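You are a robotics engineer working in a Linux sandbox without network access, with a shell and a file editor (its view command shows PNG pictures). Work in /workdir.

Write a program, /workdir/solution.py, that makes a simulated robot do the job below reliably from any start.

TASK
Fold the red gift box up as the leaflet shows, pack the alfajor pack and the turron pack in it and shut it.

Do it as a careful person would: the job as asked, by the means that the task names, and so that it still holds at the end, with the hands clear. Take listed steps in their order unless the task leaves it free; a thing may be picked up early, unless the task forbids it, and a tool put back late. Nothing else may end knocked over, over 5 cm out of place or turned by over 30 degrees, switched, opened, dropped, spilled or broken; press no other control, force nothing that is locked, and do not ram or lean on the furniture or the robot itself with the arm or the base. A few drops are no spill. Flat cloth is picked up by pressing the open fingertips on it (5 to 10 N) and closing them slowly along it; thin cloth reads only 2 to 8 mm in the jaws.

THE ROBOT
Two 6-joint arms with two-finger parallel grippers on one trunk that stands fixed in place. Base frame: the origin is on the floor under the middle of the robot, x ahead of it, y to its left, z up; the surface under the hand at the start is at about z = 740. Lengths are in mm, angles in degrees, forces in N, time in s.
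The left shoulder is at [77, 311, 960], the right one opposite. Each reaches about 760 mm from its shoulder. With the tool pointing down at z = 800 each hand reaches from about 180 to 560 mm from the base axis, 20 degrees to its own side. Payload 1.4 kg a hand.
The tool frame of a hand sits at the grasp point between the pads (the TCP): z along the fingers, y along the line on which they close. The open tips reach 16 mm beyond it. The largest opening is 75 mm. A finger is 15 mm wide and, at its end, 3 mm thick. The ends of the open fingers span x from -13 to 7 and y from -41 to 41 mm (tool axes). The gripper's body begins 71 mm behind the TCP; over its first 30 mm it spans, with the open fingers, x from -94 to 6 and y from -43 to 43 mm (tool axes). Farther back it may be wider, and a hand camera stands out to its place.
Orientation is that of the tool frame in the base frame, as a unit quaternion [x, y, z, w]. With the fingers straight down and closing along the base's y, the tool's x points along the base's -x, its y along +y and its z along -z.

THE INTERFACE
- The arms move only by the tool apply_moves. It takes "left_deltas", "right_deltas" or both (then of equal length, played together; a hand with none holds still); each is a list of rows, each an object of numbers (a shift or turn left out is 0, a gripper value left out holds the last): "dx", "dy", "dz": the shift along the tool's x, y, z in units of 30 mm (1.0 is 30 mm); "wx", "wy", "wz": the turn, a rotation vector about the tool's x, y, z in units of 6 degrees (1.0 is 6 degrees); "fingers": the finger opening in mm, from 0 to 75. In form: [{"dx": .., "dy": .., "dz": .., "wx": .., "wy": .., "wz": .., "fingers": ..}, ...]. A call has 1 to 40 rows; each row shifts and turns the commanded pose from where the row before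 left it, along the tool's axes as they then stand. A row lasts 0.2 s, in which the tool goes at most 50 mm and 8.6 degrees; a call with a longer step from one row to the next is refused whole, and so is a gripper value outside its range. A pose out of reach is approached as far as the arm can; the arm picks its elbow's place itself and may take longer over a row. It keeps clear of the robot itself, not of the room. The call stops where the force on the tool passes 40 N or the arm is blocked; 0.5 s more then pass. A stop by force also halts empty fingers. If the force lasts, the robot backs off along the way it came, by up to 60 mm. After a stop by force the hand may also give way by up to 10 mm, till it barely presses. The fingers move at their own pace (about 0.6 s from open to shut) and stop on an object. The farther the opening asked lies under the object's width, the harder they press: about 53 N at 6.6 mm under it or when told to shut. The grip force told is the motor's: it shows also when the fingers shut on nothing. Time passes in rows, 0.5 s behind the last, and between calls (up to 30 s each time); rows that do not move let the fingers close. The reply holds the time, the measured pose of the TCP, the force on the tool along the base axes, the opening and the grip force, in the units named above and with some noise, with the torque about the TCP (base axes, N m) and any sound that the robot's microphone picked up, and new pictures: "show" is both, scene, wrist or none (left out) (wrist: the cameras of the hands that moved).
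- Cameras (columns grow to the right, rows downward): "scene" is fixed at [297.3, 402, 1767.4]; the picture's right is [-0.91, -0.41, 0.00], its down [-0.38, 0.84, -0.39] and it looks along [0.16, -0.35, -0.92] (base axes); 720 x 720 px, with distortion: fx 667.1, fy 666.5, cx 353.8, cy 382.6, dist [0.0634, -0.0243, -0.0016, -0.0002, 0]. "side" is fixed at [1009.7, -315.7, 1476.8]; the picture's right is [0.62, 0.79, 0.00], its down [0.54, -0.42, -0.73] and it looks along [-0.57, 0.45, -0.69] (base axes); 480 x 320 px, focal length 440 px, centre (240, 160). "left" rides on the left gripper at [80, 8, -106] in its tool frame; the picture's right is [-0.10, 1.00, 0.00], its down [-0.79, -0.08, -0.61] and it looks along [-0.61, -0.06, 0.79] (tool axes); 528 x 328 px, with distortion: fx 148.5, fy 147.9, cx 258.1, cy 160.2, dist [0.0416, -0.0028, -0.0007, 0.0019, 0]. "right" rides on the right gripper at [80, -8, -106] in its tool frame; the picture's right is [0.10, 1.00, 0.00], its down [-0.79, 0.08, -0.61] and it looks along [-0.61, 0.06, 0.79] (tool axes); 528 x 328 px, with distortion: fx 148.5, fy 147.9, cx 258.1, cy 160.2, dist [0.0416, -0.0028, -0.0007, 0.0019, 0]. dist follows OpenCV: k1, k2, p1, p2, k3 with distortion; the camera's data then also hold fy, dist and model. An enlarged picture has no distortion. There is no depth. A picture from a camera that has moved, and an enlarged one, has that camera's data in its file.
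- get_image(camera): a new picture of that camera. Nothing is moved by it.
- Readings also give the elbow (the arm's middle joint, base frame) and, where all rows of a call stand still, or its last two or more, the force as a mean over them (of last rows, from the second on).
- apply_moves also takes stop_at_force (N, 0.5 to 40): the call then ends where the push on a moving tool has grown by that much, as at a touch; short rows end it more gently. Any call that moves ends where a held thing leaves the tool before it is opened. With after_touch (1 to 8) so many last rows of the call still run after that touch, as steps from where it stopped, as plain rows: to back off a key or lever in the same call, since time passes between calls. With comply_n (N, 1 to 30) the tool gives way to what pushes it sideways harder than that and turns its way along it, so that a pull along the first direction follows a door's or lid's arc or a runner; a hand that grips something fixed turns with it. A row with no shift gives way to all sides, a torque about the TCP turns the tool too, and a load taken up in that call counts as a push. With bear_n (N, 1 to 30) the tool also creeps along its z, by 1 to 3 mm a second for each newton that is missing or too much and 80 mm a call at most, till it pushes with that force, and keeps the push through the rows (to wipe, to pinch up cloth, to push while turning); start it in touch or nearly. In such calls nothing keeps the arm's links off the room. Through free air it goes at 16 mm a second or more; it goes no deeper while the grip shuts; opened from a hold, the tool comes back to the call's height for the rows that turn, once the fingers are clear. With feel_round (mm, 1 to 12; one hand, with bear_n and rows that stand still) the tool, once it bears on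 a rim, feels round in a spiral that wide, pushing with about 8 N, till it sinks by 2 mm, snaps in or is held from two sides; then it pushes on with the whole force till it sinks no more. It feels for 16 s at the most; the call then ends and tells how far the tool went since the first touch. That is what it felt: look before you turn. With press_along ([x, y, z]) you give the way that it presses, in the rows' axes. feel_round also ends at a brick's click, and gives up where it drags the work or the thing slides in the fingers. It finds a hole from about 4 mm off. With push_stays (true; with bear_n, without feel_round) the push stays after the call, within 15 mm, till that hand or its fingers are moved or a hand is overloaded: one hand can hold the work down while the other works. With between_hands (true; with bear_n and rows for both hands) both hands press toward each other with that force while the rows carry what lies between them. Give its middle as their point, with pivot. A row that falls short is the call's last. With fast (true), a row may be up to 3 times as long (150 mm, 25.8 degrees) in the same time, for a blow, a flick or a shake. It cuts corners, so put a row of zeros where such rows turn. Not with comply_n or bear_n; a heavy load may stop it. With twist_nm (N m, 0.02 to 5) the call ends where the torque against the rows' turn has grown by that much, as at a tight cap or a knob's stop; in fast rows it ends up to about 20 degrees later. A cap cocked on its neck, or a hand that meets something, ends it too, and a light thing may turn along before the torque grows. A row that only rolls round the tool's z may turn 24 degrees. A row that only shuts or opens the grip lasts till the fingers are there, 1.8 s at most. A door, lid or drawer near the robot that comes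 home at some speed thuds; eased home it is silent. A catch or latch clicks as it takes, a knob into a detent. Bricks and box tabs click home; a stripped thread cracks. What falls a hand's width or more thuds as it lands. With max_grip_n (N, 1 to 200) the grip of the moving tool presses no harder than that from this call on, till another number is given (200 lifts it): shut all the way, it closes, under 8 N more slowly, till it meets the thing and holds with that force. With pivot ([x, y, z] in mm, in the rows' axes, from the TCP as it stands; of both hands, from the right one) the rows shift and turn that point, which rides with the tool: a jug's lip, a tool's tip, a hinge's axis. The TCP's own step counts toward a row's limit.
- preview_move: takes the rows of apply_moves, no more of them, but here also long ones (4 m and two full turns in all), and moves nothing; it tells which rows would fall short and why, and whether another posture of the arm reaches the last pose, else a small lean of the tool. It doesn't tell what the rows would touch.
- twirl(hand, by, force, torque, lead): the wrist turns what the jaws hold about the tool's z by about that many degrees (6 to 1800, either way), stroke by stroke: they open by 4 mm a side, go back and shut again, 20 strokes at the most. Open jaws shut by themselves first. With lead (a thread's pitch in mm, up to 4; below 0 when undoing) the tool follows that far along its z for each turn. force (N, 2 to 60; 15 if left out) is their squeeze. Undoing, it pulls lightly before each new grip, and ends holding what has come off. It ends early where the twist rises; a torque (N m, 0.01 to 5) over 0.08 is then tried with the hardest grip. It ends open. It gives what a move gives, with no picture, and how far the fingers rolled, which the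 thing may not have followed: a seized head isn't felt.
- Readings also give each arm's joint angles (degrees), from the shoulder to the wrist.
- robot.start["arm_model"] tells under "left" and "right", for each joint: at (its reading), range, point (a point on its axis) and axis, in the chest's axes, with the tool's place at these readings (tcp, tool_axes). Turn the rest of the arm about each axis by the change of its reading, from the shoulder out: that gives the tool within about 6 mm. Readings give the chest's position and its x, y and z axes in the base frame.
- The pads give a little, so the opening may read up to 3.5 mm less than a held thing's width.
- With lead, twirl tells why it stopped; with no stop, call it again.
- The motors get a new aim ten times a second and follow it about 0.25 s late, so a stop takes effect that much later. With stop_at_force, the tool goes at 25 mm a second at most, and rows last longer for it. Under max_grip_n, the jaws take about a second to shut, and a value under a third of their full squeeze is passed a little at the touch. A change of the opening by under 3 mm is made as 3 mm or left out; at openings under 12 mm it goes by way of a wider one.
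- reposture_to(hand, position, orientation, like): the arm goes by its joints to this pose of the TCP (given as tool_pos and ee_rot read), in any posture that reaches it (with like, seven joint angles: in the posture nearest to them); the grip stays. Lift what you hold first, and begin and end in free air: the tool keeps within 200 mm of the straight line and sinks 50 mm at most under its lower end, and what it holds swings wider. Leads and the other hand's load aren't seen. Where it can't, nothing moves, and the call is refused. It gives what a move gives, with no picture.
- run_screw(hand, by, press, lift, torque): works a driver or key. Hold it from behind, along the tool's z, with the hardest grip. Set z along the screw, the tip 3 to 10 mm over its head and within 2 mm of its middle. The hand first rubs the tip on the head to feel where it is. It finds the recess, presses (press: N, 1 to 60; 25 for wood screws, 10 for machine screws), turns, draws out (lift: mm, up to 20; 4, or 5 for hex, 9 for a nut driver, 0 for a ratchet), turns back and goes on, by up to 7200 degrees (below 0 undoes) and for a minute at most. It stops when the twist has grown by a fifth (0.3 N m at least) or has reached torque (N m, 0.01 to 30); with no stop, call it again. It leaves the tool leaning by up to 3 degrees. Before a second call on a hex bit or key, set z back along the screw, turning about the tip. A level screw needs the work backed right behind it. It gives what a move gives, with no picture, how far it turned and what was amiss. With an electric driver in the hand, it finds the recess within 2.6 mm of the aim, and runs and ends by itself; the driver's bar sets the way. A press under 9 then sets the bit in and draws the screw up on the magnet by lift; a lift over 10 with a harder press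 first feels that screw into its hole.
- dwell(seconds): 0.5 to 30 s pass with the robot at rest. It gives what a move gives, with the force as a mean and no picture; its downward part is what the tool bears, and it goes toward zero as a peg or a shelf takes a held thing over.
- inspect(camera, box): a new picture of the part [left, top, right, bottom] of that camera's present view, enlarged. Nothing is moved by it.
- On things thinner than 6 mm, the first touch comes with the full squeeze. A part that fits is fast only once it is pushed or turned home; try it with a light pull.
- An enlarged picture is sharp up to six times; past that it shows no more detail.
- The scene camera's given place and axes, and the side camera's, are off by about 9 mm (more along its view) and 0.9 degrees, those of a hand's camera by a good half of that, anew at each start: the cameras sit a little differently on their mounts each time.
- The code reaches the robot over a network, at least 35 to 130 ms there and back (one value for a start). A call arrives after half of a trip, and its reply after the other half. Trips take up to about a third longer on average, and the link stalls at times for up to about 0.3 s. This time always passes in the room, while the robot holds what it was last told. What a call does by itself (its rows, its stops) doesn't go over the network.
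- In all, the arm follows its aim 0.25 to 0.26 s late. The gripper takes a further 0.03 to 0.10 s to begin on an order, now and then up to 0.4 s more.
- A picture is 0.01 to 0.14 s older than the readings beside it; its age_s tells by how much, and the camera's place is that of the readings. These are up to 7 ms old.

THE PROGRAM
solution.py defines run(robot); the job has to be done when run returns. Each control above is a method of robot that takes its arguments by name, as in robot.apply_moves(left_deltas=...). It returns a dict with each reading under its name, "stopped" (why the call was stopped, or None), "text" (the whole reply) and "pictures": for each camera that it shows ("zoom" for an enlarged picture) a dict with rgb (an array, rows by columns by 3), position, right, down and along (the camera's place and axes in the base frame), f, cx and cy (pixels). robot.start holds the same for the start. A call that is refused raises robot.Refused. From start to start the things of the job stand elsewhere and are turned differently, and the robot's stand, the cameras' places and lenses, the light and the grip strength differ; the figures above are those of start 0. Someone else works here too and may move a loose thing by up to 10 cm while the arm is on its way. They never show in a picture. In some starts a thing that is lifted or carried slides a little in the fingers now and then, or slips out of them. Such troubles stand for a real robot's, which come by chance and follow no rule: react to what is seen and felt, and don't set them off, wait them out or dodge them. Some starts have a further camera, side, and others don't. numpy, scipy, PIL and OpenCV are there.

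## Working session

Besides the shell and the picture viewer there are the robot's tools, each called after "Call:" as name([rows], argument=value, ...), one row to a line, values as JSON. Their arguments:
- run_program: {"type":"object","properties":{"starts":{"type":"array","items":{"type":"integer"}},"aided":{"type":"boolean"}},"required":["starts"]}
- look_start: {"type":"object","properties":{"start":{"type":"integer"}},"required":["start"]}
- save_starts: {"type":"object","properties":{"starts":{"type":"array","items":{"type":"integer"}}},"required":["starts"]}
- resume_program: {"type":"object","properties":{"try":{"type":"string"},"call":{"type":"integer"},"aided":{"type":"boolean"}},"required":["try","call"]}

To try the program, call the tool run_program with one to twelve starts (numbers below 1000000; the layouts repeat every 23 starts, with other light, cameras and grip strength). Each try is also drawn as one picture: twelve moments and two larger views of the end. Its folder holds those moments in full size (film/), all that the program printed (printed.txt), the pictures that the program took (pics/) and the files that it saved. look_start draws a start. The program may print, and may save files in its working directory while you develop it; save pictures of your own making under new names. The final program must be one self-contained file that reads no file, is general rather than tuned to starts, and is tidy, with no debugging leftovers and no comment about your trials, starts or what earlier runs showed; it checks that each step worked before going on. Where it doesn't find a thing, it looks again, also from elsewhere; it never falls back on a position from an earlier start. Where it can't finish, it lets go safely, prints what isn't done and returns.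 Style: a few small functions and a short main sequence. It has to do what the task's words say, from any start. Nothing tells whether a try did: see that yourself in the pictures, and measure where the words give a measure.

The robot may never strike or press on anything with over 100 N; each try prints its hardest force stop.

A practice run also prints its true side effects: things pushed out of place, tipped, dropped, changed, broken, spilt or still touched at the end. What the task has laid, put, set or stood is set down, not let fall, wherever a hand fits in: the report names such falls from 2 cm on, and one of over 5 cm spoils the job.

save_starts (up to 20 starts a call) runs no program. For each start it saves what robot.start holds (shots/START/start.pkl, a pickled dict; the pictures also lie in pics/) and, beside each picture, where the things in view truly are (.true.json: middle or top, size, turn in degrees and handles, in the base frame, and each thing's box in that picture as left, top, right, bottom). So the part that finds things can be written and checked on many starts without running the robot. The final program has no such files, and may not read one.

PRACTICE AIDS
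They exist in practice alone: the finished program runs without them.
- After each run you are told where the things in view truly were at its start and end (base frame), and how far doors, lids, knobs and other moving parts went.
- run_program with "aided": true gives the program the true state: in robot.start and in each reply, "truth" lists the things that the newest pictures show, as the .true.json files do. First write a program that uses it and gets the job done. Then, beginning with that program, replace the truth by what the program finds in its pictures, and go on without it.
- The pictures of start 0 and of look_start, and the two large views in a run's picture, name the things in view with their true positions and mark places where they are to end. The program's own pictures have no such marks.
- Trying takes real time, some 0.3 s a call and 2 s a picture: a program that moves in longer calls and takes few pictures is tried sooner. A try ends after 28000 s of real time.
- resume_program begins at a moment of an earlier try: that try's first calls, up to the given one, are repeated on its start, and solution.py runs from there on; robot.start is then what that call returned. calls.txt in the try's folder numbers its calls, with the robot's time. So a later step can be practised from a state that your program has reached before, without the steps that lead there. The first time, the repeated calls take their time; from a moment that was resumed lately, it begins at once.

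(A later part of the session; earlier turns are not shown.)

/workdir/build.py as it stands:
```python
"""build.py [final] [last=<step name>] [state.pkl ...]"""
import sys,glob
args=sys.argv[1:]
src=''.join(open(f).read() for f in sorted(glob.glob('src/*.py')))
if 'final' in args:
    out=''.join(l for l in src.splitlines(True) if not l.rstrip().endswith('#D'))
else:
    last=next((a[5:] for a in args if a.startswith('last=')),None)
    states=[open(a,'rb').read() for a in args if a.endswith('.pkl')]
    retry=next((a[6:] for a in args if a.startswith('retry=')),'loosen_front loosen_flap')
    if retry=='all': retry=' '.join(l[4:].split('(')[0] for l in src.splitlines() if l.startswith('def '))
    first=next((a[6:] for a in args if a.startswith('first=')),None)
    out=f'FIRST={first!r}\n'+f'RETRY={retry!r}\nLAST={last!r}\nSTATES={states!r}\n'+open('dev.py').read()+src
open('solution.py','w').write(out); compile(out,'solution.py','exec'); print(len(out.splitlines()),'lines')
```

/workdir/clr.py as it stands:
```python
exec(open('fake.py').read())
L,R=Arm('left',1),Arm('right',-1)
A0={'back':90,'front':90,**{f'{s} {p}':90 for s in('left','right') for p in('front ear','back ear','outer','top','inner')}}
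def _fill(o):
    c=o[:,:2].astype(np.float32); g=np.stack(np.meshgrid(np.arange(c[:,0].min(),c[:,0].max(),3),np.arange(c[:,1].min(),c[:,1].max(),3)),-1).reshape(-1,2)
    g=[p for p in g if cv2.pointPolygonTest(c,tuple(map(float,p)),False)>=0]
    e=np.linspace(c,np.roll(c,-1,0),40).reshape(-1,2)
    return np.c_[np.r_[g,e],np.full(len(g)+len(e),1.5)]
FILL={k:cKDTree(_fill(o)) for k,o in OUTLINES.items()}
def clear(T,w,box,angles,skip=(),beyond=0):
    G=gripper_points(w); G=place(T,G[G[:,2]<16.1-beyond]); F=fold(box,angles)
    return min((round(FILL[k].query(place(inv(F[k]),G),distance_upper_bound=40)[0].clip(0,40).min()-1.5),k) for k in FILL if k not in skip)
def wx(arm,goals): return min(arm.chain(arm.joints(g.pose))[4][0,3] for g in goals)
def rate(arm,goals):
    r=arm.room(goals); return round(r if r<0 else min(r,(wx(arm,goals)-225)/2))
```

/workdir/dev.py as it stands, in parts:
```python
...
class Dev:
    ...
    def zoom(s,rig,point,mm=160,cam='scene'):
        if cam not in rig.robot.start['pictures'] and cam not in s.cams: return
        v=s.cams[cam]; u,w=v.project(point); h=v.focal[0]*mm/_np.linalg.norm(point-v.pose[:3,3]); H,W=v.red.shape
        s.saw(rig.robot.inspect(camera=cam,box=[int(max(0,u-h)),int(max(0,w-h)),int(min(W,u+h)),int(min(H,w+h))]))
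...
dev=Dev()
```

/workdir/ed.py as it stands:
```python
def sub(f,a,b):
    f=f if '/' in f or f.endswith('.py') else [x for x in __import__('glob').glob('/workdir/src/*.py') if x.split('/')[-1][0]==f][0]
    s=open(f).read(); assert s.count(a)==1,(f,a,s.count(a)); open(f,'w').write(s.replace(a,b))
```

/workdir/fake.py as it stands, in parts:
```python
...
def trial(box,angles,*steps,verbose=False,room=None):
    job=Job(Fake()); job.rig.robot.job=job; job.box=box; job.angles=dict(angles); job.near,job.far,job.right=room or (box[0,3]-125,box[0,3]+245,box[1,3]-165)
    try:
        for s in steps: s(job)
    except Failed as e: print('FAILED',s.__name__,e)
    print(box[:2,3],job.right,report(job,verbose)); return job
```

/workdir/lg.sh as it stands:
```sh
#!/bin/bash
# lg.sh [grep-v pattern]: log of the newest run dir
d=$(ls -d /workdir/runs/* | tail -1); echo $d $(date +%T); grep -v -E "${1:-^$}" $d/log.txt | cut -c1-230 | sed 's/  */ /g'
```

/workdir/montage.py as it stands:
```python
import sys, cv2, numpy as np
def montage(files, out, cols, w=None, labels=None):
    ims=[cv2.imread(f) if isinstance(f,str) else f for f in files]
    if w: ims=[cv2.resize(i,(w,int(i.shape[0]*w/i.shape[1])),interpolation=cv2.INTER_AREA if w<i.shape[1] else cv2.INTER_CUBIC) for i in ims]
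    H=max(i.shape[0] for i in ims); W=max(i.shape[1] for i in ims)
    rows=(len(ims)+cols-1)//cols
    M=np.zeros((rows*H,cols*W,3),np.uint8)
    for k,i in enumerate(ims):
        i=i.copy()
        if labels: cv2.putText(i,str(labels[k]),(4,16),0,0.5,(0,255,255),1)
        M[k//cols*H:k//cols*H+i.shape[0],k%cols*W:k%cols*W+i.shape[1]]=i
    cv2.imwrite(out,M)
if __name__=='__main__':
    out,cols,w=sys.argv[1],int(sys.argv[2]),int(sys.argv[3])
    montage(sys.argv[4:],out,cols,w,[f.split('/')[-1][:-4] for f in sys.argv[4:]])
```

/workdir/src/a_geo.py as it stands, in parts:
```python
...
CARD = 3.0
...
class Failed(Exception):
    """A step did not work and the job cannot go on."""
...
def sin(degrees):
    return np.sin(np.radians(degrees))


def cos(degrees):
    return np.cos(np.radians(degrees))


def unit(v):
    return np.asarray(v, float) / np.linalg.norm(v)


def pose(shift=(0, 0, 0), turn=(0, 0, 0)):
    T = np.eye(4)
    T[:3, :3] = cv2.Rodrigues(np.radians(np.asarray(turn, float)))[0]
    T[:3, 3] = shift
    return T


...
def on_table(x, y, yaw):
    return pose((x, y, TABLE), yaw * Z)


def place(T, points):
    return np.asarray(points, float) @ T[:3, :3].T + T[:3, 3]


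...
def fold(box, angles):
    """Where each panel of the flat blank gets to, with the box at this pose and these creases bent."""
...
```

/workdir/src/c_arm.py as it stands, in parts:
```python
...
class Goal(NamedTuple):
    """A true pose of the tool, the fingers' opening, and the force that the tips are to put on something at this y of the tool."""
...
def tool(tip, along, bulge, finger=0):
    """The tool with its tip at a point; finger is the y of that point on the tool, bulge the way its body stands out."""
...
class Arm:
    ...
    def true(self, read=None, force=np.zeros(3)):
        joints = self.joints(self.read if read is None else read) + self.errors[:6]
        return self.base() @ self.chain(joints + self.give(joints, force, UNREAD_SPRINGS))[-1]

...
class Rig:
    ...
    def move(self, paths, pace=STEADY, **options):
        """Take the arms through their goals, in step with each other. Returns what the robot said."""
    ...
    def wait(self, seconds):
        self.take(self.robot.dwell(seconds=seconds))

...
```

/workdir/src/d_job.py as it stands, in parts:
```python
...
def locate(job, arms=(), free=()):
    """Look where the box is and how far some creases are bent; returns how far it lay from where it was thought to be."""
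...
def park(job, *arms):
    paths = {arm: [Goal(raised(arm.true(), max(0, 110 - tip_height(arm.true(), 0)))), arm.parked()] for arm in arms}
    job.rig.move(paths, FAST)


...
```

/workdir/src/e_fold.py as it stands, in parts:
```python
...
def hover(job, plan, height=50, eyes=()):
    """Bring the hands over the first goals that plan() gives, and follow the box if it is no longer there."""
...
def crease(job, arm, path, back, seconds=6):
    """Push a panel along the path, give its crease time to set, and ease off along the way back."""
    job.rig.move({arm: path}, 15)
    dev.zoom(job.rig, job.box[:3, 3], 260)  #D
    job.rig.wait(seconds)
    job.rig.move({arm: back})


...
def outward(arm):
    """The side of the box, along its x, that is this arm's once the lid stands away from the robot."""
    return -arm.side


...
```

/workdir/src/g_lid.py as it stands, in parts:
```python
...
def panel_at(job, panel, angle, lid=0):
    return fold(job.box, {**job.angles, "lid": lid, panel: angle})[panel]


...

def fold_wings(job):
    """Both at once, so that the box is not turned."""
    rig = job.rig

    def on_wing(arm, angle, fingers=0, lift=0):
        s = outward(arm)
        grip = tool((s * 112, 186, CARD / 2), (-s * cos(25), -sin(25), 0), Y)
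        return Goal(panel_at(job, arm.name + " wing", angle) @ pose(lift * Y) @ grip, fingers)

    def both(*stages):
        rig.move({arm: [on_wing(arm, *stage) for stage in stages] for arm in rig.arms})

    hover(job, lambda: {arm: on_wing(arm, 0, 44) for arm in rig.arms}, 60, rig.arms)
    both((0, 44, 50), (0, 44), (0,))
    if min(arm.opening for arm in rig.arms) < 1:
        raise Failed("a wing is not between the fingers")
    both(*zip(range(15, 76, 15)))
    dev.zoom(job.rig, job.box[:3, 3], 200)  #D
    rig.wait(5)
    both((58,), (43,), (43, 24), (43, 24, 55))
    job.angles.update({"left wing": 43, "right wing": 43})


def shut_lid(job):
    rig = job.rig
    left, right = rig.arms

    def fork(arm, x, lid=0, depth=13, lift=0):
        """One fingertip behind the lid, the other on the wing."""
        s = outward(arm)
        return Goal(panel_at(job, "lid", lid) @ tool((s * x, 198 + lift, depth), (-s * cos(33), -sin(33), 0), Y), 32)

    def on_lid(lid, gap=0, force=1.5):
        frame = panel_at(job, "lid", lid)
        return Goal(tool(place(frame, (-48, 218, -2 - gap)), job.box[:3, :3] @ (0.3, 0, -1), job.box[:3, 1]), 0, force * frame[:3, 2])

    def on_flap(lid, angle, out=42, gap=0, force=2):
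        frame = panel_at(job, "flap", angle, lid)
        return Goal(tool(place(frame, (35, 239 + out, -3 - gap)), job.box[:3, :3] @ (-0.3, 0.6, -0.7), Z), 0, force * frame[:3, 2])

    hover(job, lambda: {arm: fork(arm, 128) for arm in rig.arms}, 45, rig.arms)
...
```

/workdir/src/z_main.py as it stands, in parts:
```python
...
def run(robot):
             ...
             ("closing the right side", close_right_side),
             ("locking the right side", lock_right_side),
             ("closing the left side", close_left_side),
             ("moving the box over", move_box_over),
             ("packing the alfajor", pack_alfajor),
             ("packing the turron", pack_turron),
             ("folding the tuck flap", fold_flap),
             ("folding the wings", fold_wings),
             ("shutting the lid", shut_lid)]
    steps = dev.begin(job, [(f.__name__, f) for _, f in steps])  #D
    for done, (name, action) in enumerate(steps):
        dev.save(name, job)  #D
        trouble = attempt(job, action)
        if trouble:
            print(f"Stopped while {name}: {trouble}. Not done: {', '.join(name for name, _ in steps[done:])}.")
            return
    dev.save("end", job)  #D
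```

```bash
cd /workdir && python3 - <<'E'
s=open('src/g_lid.py').read()
s=s[:s.index('def fold_wings')]+'''def fold_wings(job):
    """Both at once, so that the box is not turned; they go past the right angle in turns, to keep the wrists apart."""
    rig = job.rig

    def on_wing(arm, angle, fingers=0, lift=0, slope=16):
        s = outward(arm)
        grip = tool((s * 113, 190, CARD / 2), (-s * cos(slope), -sin(slope), 0), Y)
        return Goal(panel_at(job, arm.name + " wing", angle) @ pose(lift * Y) @ grip, fingers)

    def both(*stages, **options):
        rig.move({arm: [on_wing(arm, *stage) for stage in stages] for arm in rig.arms}, **options)

    hover(job, lambda: {arm: on_wing(arm, 0, 44, 0, 28) for arm in rig.arms}, 60, rig.arms)
    both((0, 44, 50, 28), (0, 44, 0, 28))
    both((0, 0, 0, 28), max_grip_n=15)
    if min(arm.opening for arm in rig.arms) < 1:
        raise Failed("a wing is not between the fingers")
    both((15, 0, 0, 24), (30, 0, 0, 19), (45,), (60,), (78,))
    for ahead in rig.arms:
        rig.move({arm: [on_wing(arm, angle if arm is ahead else 184 - angle) for angle in (92, 106)] for arm in rig.arms})
        dev.zoom(job.rig, job.box[:3, 3], 200)  #D
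        rig.wait(4)
    both((75,), (60,), (60, 20), (60, 20, 55, 25), max_grip_n=200)
    job.angles.update({"left wing": 60, "right wing": 60})


def shut_lid(job):
    rig = job.rig
    left, right = rig.arms

    def fork(arm, rear, front, lid=0, lift=0):
        """One fingertip behind the lid and one outside the wing, each as how far out and how far before the lid it is."""
        s = outward(arm)
        a, b = (np.array([s * out, 204 + lift, before]) for out, before in (rear, front))
        inward = s * np.cross(unit(b - a), Y)
        return Goal(panel_at(job, "lid", lid) @ tool((a + b) / 2, cos(33) * inward - sin(33) * Y, Y), np.linalg.norm(b - a))

    def forks(*stages):
        rig.move({arm: [fork(arm, *stage) for stage in stages] for arm in rig.arms}, 12)

    def on_lid(lid, gap=0, force=1.5):
        frame = panel_at(job, "lid", lid)
        return Goal(tool(place(frame, (-48, 218, -2 - gap)), job.box[:3, :3] @ (0.3, 0, -1), job.box[:3, 1]), 0, force * frame[:3, 2])

    def on_flap(lid, angle, out=42, gap=0, force=2):
        frame = panel_at(job, "flap", angle, lid)
        return Goal(tool(place(frame, (35, 239 + out, -3 - gap)), job.box[:3, :3] @ (-0.3, 0.6, -0.7), Z), 0, force * frame[:3, 2])

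    wide, tight, slack = ((118, -8), (128, 39)), ((66, 0), (76, 34)), ((68, 0), (92, 30))
    hover(job, lambda: {arm: fork(arm, *wide) for arm in rig.arms}, 45, rig.arms)
    forks((*wide, 0, 30), wide, ((82, -6), (93, 40)), ((66, -3), (76, 35)))
    dev.zoom(job.rig, job.box[:3, 3], 200)  #D
    forks(*((*tight, lid) for lid in range(9, 46, 9)), (*slack, 45))
    job.angles.update({"lid": 45, "left wing": 90, "right wing": 90})
    dev.zoom(job.rig, job.box[:3, 3], 200)  #D
    rig.move({left: [fork(left, *wide, 45), fork(left, (110, -55), (120, -30), 45), on_lid(45, 35, 0), on_lid(45, 10, 0), on_lid(45)]})
    rig.move({right: [fork(right, *wide, 45), fork(right, *wide, 45, 70), on_flap(45, 55, 42, 45, 0)]})
    locate(job, [right], ["lid", "flap"])
    dev.zoom(job.rig, job.box[:3, 3], 200)  #D
    rig.move({right: [on_flap(45, 55, 42, 10, 0)] + [on_flap(45, angle) for angle in range(58, 119, 12)]}, 10)
    dev.zoom(job.rig, job.box[:3, 3], 200)  #D
    course = ((52, 118, 42), (59, 118, 40), (66, 116, 32), (73, 108, 22))
    rig.move({right: [on_flap(*stage) for stage in course], left: [on_lid(lid) for lid, *_ in course]}, 6)
    dev.zoom(job.rig, job.box[:3, 3], 200)  #D
    rig.move({right: [Goal(right.true() @ pose(-70 * Z))]})
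    crease(job, left, [on_lid(80, 0, 3), on_lid(90, 0, 8)], [on_lid(90, 10, 0), on_lid(90, 80, 0)], 8)
    park(job, *rig.arms)
    job.angles.update(lid=90, flap=90)
    locate(job, [], ["lid"])
'''
open('src/g_lid.py','w').write(s)
E
cat > t20.py <<'E'
exec(open('clr.py').read())
for y in(115,140):
    j=trial(on_table(412,y,-83),{**A0,'flap':58},fold_wings,shut_lid,verbose=1,room=(300,700,-240))
E
python3 t20.py; python3 build.py runs/045_start6/state_fold_wings.pkl
```

```text
FAILED shut_lid the left hand cannot reach [443. 255. 941.]
    1 fold_wings/hover:lr [  7 284 300 506  99 161]
    4 fold_wings/both:lr [ 11 267 257 245  99  70] l.Lwing r.Rwing
[412. 115.] -240 room,wristx,gripx,wristgap,gripgap,bodyz [  7 267 257 150  58  68] at [1 6 6 6 6 7] t=22
FAILED shut_lid the left hand cannot reach [443. 280. 941.]
    1 fold_wings/hover:lr [  5 284 300 506  99 161]
    4 fold_wings/both:lr [  9 267 257 245  99  70] l.Lwing r.Rwing
[412. 140.] -240 room,wristx,gripx,wristgap,gripgap,bodyz [  5 267 257 150  58  68] at [1 6 6 6 6 7] t=22
1393 lines
```

Call:
resume_program(try="045_start6", call=329, aided=true)

```text
start 6: the program ran to its end; ended at 510 s after 14 calls; force stops 0; side effects: none; picture: runs/046_start6/film.png
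truly, at the start (base frame, mm): red gift box middle [442.0, 113.0, 741.0], turned -122.0 degrees; alfajor pack middle [537.0, -306.0, 758.0], turned 93.0 degrees; red gift box inside top [445.0, 111.0, 743.0], turned -122.0 degrees; turron pack middle [447.0, -311.0, 758.0], turned 93.0 degrees; red gift box left front ear middle [427.0, 260.0, 741.0], turned to -0.0 degrees (shut 90.0, open 0.0); sweets board middle [492.0, -308.0, 744.0], turned 93.0 degrees; red gift box front wall middle [365.0, 161.0, 741.0], turned to 0.0 degrees (shut 90.0, open 0.0); red gift box left inner wall middle [546.0, 281.0, 741.0], turned to 0.0 degrees (shut 90.0, open 0.0); red gift box left wall top middle [528.0, 251.0, 741.0], turned to 0.0 degrees (shut 90.0, open 0.0); red gift box left outer wall middle [509.0, 220.0, 741.0], turned to -0.0 degrees (shut 90.0, open 0.0)
truly, at the end (base frame, mm): red gift box middle [424.0, 134.0, 741.0], turned -84.0 degrees; alfajor pack middle [420.0, 166.0, 753.0], turned -175.0 degrees; red gift box inside top [428.0, 134.0, 743.0], turned -84.0 degrees; turron pack middle [430.0, 104.0, 753.0], turned -175.0 degrees; red gift box right lid wing middle [469.0, 43.0, 864.0], turned to 58.2 degrees (shut 90.0, open 0.0); red gift box left lid wing middle [450.0, 231.0, 864.0], turned to 61.4 degrees (shut 90.0, open 0.0); red gift box tuck flap middle [454.0, 137.0, 936.0], turned to 56.5 degrees (shut 90.0, open 0.0); red gift box left wall top middle [415.0, 224.0, 806.0], turned to 91.5 degrees (shut 90.0, open 0.0); red gift box right wall top middle [433.0, 44.0, 807.0], turned to 87.0 degrees (shut 90.0, open 0.0); red gift box lid middle [481.0, 140.0, 864.0], turned to 1.6 degrees (shut 90.0, open 0.0); red gift box left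 outer wall middle [415.0, 227.0, 774.0], turned to 89.6 degrees (shut 90.0, open 0.0); red gift box left inner wall middle [415.0, 220.0, 774.0], turned to 87.9 degrees (shut 90.0, open 0.0); red gift box right outer wall middle [433.0, 41.0, 774.0], turned to 89.6 degrees (shut 90.0, open 0.0); red gift box right inner wall middle [432.0, 48.0, 775.0], turned to 92.4 degrees (shut 90.0, open 0.0); red gift box left back ear middle [448.0, 227.0, 773.0], turned to 89.5 degrees (shut 90.0, open 0.0); red gift box right back ear middle [465.0, 48.0, 773.0], turned to 89.5 degrees (shut 90.0, open 0.0)
truly, parts that move: red gift box left front ear turns from 90 (shut) to 0 (open) degrees: -0 at the start, -0 to -0 on the way, -0 at the end; red gift box front wall turns from 90 (shut) to 0 (open) degrees: 0 at the start, 0 to 90.1 on the way, 90.1 at the end; red gift box left inner wall turns from 90 (shut) to 0 (open) degrees: 0 at the start, 0 to 87.9 on the way, 87.9 at the end; red gift box left wall top turns from 90 (shut) to 0 (open) degrees: 0 at the start, 0 to 91.5 on the way, 91.5 at the end; red gift box left outer wall turns from 90 (shut) to 0 (open) degrees: -0 at the start, -0 to 89.6 on the way, 89.6 at the end; red gift box left lid wing turns from 90 (shut) to 0 (open) degrees: -1.4 at the start, -1.4 to 107.9 on the way, 61.4 at the end; red gift box tuck flap turns from 90 (shut) to 0 (open) degrees: -1.5 at the start, -1.5 to 98.3 on the way, 56.5 at the end; red gift box lid turns from 90 (shut) to 0 (open) degrees: -0.5 at the start, -0.5 to 5 on the way, 1.6 at the end
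Stopped while shut_lid: the left hand cannot reach [446. 259. 941.]. Not done: shut_lid.
```

```bash
cd /workdir && sed -i 's#sed .s/  \*/ /g.#sed -E "s/  */ /g; s/ (LBe|LFe|RBe|RFe|Linner|Louter|Ltop|Rinner|Router|Rtop|back|front)=(8[7-9]|9[0-2])${KEEP}//g"#' lg.sh; ./lg.sh; python3 - <<'E'
from montage import *
import glob
f=sorted(glob.glob(sorted(glob.glob('runs/*'))[-1]+'/pics/*zoom.png'))
montage(f[-6:],'v/m.png',3,400,[s[-14:] for s in f[-6:]])
E
```

```text
/workdir/runs/046_start6 00:14:29
[330 0s] === state before fold_wings call 330
[331 484s] L tip [455.4 237. 933.5] off [0.7 2.2 1. ] F [0.3 0.8 0.4] w 43.9
[331 484s] R tip [480.9 11.1 931.6] off [-0.3 0.7 -0.9] F [-1.7 0.6 0.5] w 44.2
[332 484s] truth ([421.0, 130.0, 741.0], -81.0, 0) flap=56
[332 484s] scene fit [415.4 116.4] -84.0 [192, 207] {'lid': -1}
[333 484s] truth ([421.0, 130.0, 741.0], -81.0, 0) flap=56
[334 484s] truth ([421.0, 130.0, 741.0], -81.0, 0) flap=56
[334 484s] hand fit [413.6 118.8] -83.6 306 {'lid': -2}
[335 486s] L tip [459.6 239.9 872.8] off [-0. 2.1 0.3] F [0.1 0.5 0.3] w 43.9
[335 486s] R tip [484.5 13.4 874.4] off [-0.4 0.3 1.9] F [-0.7 -0.4 0.8] w 44.2
[336 490s] L tip [459.3 239.3 872.2] off [-0.3 1.6 -0.3] F [-0.3 0.1 -0.4] w 2.4
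[336 490s] R tip [486. 13.1 872.7] off [ 1. -0.1 0.2] F [1.4 0.2 0.4] w 2.4
[337 494s] L tip [432. 209.9 874.8] off [-0.2 0. 2.3] F [ 0. 0.4 -0.3] w 2.7
[337 494s] R tip [450.1 34. 872.3] off [-2. -0.1 -0.2] F [ 0.1 -0.4 1.5] w 2.7
[338 495s] L tip [435.1 194.8 873.8] off [ 0.7 -0.3 1.3] F [0.4 0.7 0.9] w 2.7
[338 495s] R tip [451.9 34.7 872.5] off [-0.2 0.6 0. ] F [ 1. 0.8 -0.2] w 2.4
[339 495s] truth ([420.0, 133.0, 741.0], -84.0, 0) Lwing=108 Rwing=75 flap=56
[341 502s] L tip [434.2 211.3 876. ] off [2. 1.3 3.5] F [1.9 0.6 1.6] w 2.7
[341 502s] R tip [449.9 50.1 871.3] off [-1. 1. -1.2] F [-2. -1.5 -0.4] w 2.7
[342 502s] truth ([421.0, 134.0, 742.0], -84.0, 0) Lwing=81 Rwing=102 flap=56
[344 510s] L tip [434.3 220. 927.3] off [-0.4 0.7 -0.2] F [-0.8 0.8 -0.9] w 20.1
[344 510s] R tip [456.8 26.6 927.1] off [ 0.3 1. -0.4] F [-1.4 0.5 0.1] w 20.1
[344 510s] === state before shut_lid call 344
[344 510s] FAILED shut_lid the left hand cannot reach [446. 259. 941.]
```

View /workdir/v/m.png

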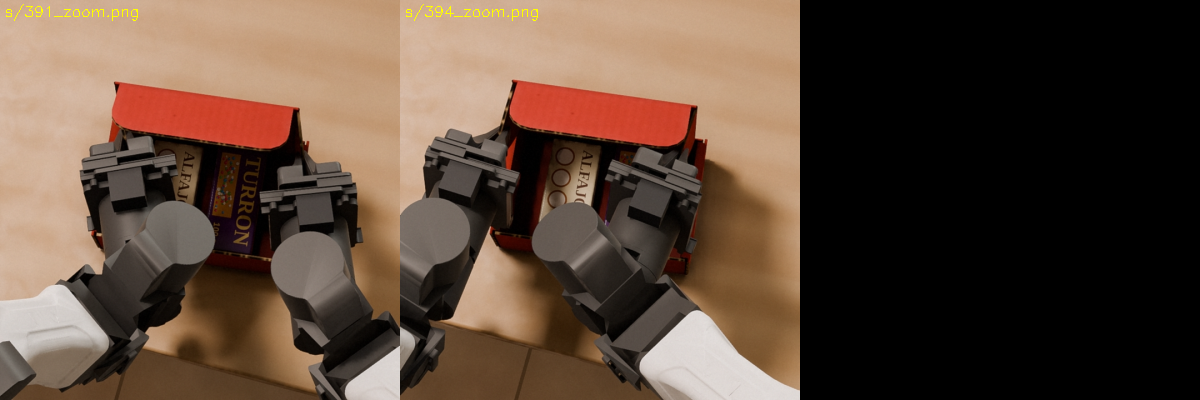

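```bash
cd /workdir && cat > t19.py <<'E'
exec(open('clr.py').read())
def fork(box,arm,rear,front,lid=0,lift=0,e=33):
    s=-arm.side; a,b=(np.array([s*o,204+lift,f]) for o,f in(rear,front)); inward=s*np.cross(b-a,Y)/np.linalg.norm(b-a)
    return Goal(fold(box,{**A0,'lid':lid})['lid']@tool((a+b)/2,cos(e)*inward-sin(e)*Y,Y),np.linalg.norm(b-a))
print(fork(np.eye(4),R,(70,0),(80,34)).pose[:3,2])
for y,yaw in((115,-83),(140,-83),(140,-78)):
 box=on_table(412,y,yaw)
 for e in(25,33,42):
    print(y,yaw,e,*[(r,f,[rate(a,[fork(box,a,r,f,l,u,e)]) for a in(L,R)]) for r,f,l,u in(((122,-8),(122,39),0,45),((130,-8),(118,39),0,45),((93,-6),(93,40),0,0),((70,-3),(72,35),0,0),((66,0),(76,34),9,0),((66,0),(76,34),45,0),((68,0),(92,30),45,0))])
E
python3 t19.py | sed "s/, /,/g; s/'//g"
```

```text
[-0.8 -0.2 -0.5]
115 -83 25 ((122,-8),(122,39),[13,26]) ((130,-8),(118,39),[24,35]) ((93,-6),(93,40),[23,28]) ((70,-3),(72,35),[23,27]) ((66,0),(76,34),[-2,26]) ((66,0),(76,34),[-1,31]) ((68,0),(92,30),[-25,1])
115 -83 33 ((122,-8),(122,39),[19,34]) ((130,-8),(118,39),[32,42]) ((93,-6),(93,40),[29,35]) ((70,-3),(72,35),[30,35]) ((66,0),(76,34),[8,35]) ((66,0),(76,34),[11,34]) ((68,0),(92,30),[-15,7])
115 -83 42 ((122,-8),(122,39),[21,31]) ((130,-8),(118,39),[41,50]) ((93,-6),(93,40),[34,41]) ((70,-3),(72,35),[35,34]) ((66,0),(76,34),[16,35]) ((66,0),(76,34),[19,36]) ((68,0),(92,30),[-6,13])
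140 -83 25 ((122,-8),(122,39),[5,27]) ((130,-8),(118,39),[23,37]) ((93,-6),(93,40),[15,29]) ((70,-3),(72,35),[16,29]) ((66,0),(76,34),[-9,27]) ((66,0),(76,34),[-11,34]) ((68,0),(92,30),[-32,5])
140 -83 33 ((122,-8),(122,39),[12,35]) ((130,-8),(118,39),[32,44]) ((93,-6),(93,40),[22,37]) ((70,-3),(72,35),[23,36]) ((66,0),(76,34),[2,34]) ((66,0),(76,34),[2,36]) ((68,0),(92,30),[-22,10])
140 -83 42 ((122,-8),(122,39),[16,31]) ((130,-8),(118,39),[36,48]) ((93,-6),(93,40),[29,37]) ((70,-3),(72,35),[29,28]) ((66,0),(76,34),[11,31]) ((66,0),(76,34),[13,39]) ((68,0),(92,30),[-12,16])
140 -78 25 ((122,-8),(122,39),[14,25]) ((130,-8),(118,39),[24,33]) ((93,-6),(93,40),[23,26]) ((70,-3),(72,35),[23,26]) ((66,0),(76,34),[-1,18]) ((66,0),(76,34),[1,27]) ((68,0),(92,30),[-24,-4])
140 -78 33 ((122,-8),(122,39),[21,25]) ((130,-8),(118,39),[33,40]) ((93,-6),(93,40),[30,33]) ((70,-3),(72,35),[31,25]) ((66,0),(76,34),[9,19]) ((66,0),(76,34),[12,30]) ((68,0),(92,30),[-14,3])
140 -78 42 ((122,-8),(122,39),[23,14]) ((130,-8),(118,39),[42,38]) ((93,-6),(93,40),[36,24]) ((70,-3),(72,35),[36,14]) ((66,0),(76,34),[18,17]) ((66,0),(76,34),[21,33]) ((68,0),(92,30),[-4,9])
```

```bash
cd /workdir && python3 - <<'E'
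s=open('src/g_lid.py').read()
s=s[:s.index('def shut_lid')]+'''def lead_wings_in(job):
    """With a fingertip of each hand behind the lid and the other on a wing, tip the lid till the wings are between the side walls."""
    rig = job.rig

    def fork(arm, out, gap, fingers, lid=0, lift=0):
        s = outward(arm)
        return Goal(panel_at(job, "lid", lid) @ tool((s * out, 204 + lift, fingers / 2 - gap), (-s * cos(33), -sin(33), 0), Y), fingers)

    def forks(*stages):
        rig.move({arm: [fork(arm, *stage) for stage in stages] for arm in rig.arms}, 12)

    hover(job, lambda: {arm: fork(arm, 126, 8, 47) for arm in rig.arms}, 45, rig.arms)
    forks((126, 8, 47, 0, 30), (126, 8, 47), (93, 7, 47), (69, 4, 38))
    dev.zoom(job.rig, job.box[:3, 3], 200)  #D
    forks(*((69, 0, 34, lid) for lid in range(9, 55, 9)))
    dev.zoom(job.rig, job.box[:3, 3], 200)  #D
    rig.wait(6)
    forks((69, 0, 34, 46), (69, 4, 38, 38), (105, 8, 42, 38), (115, 8, 42, 20, 70))
    job.angles.update({"lid": 36, "left wing": 90, "right wing": 90})
    locate(job, rig.arms, ["lid", "flap"])
    dev.zoom(job.rig, job.box[:3, 3], 200)  #D


def shut_lid(job):
    """The left hand presses the lid down while the right bends the flap in past the front wall."""
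    rig = job.rig
    left, right = rig.arms

    def on_lid(lid, gap=0, force=1.5):
        frame = panel_at(job, "lid", lid)
        return Goal(tool(place(frame, (-48, 218, -2 - gap)), job.box[:3, :3] @ (0.3, 0, -1), job.box[:3, 1]), 0, force * frame[:3, 2])

    def on_flap(lid, angle, out=42, gap=0, force=2):
        frame = panel_at(job, "flap", angle, lid)
        return Goal(tool(place(frame, (35, 239 + out, -3 - gap)), job.box[:3, :3] @ (-0.3, 0.6, -0.7), Z), 0, force * frame[:3, 2])

    hover(job, lambda: {left: on_lid(30, 15, 0), right: on_flap(30, 55, 42, 15, 0)}, 30, rig.arms)
    rig.move({left: [on_lid(30, 10, 0), on_lid(36), on_lid(45)], right: [on_flap(30, 55, 42, 15, 0), on_flap(36, 55, 42, 10, 0), on_flap(45, 55, 42, 10, 0)]}, 12)
    dev.zoom(job.rig, job.box[:3, 3], 200)  #D
    rig.move({right: [on_flap(45, angle) for angle in range(58, 119, 12)]}, 10)
    dev.zoom(job.rig, job.box[:3, 3], 200)  #D
    course = ((52, 118, 42), (59, 118, 40), (66, 116, 32), (73, 108, 22))
    rig.move({right: [on_flap(*stage) for stage in course], left: [on_lid(lid) for lid, *_ in course]}, 6)
    dev.zoom(job.rig, job.box[:3, 3], 200)  #D
    rig.move({right: [Goal(right.true() @ pose(-60 * Z))]})
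    crease(job, left, [on_lid(80, 0, 3), on_lid(90, 0, 8)], [on_lid(90, 10, 0), on_lid(90, 80, 0)], 8)
    park(job, *rig.arms)
    job.angles.update(lid=90, flap=90)
    locate(job, [], ["lid"])
'''
open('src/g_lid.py','w').write(s)
from ed import sub
sub('z','''             ("shutting the lid"''','''             ("leading the wings in", lead_wings_in),
             ("shutting the lid"''')
E
sed -i 's/fold_wings,shut_lid/fold_wings,lead_wings_in,shut_lid/' t20.py; python3 t20.py; python3 build.py first=lead_wings_in runs/046_start6/state_shut_lid.pkl
```

```text
    1 fold_wings/hover:lr [  7 284 300 506  99 161]
    4 fold_wings/both:lr [ 11 267 257 245  99  70] l.Lwing r.Rwing
    8 lead_wings_in/hover:lr [  7 310 266 348  99 153]
    9 lead_wings_in/forks:lr [ 18 426 300 395  99 129] l.Lwing r.Rwing
    10 lead_wings_in/forks:lr [  8 263 236 394  99  74] l.Lwing l.flap l.lid r.Rwing r.flap r.lid
    11 lead_wings_in/forks:lr [  9 267 239 394  99  75] l.Lwing r.Rwing
    12 shut_lid/hover:lr [  7 300 300 263  56 185]
    13 shut_lid:lr [ 20 273 196 256  55 174] l.flap l.lid
    14 shut_lid:r [ 33 273 193 242  33 128] r.flap
    15 shut_lid:lr [ 33 285 207 235  28  97] l.Lwing l.flap l.lid r.flap
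    16 shut_lid:r [ 44 250 172 238  33 102] r.flap
    17 shut_lid/crease:l [ 45 250 172 267  75 125] l.Lwing l.flap l.lid
    18 shut_lid/crease:l [ 34 250 172 268  62 130] l.Lwing l.flap l.lid
[412. 115.] -240 room,wristx,gripx,wristgap,gripgap,bodyz [  7 250 172 150  28  68] at [12 16 16  6 15  7] t=62
    1 fold_wings/hover:lr [  5 284 300 506  99 161]
    4 fold_wings/both:lr [  9 267 257 245  99  70] l.Lwing r.Rwing
    8 lead_wings_in/hover:lr [  6 310 266 348  99 152]
    9 lead_wings_in/forks:lr [ 12 426 300 395  99 129] l.Lwing r.Rwing
    10 lead_wings_in/forks:lr [  9 263 236 394  99  74] l.Lwing l.flap l.lid r.Rwing r.flap r.lid
    11 lead_wings_in/forks:lr [ 10 267 239 394  99  75] l.Lwing r.Rwing
    12 shut_lid/hover:lr [  6 300 300 263  56 185]
    13 shut_lid:lr [ 19 273 196 256  55 174] l.flap l.lid
    14 shut_lid:r [ 32 273 193 242  33 128] r.flap
    15 shut_lid:lr [ 33 285 207 235  28  97] l.Lwing l.flap l.lid r.flap
    16 shut_lid:r [ 43 250 172 238  33 102] r.flap
    17 shut_lid/crease:l [ 44 250 172 267  75 125] l.Lwing l.flap l.lid
    18 shut_lid/crease:l [ 33 250 172 268  62 130] l.Lwing l.flap l.lid
[412. 140.] -240 room,wristx,gripx,wristgap,gripgap,bodyz [  5 250 172 150  28  68] at [ 1 19 19  6 15  7] t=61
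1400 lines
```

```bash
cd /workdir; ls; wc -l src/*.py
```

```text
build.py
cal0.pkl
cal13.pkl
cal18.pkl
clear_rows.pkl
clr.py
dev.py
ed.py
exp.py
fake.py
fitclear.py
fitclear2.py
fitk.py
kin.py
lg.sh
lib0.py
load.py
montage.py
pics
runs
shots
solution.py
src
start0
t.py
t1.py
t10.py
t11.py
t12.py
t13.py
t14.py
t15.py
t16.py
t17.py
t18.py
t19.py
t2.py
t20.py
t3.py
t4.py
t5.py
t6.py
t7.py
t8.py
t9.py
util.py
v
vis.py
  115 src/a_geo.py
  223 src/b_vis.py
  184 src/c_arm.py
  186 src/d_job.py
  388 src/e_fold.py
   88 src/f_pack.py
   98 src/g_lid.py
   57 src/z_main.py
 1339 total
```

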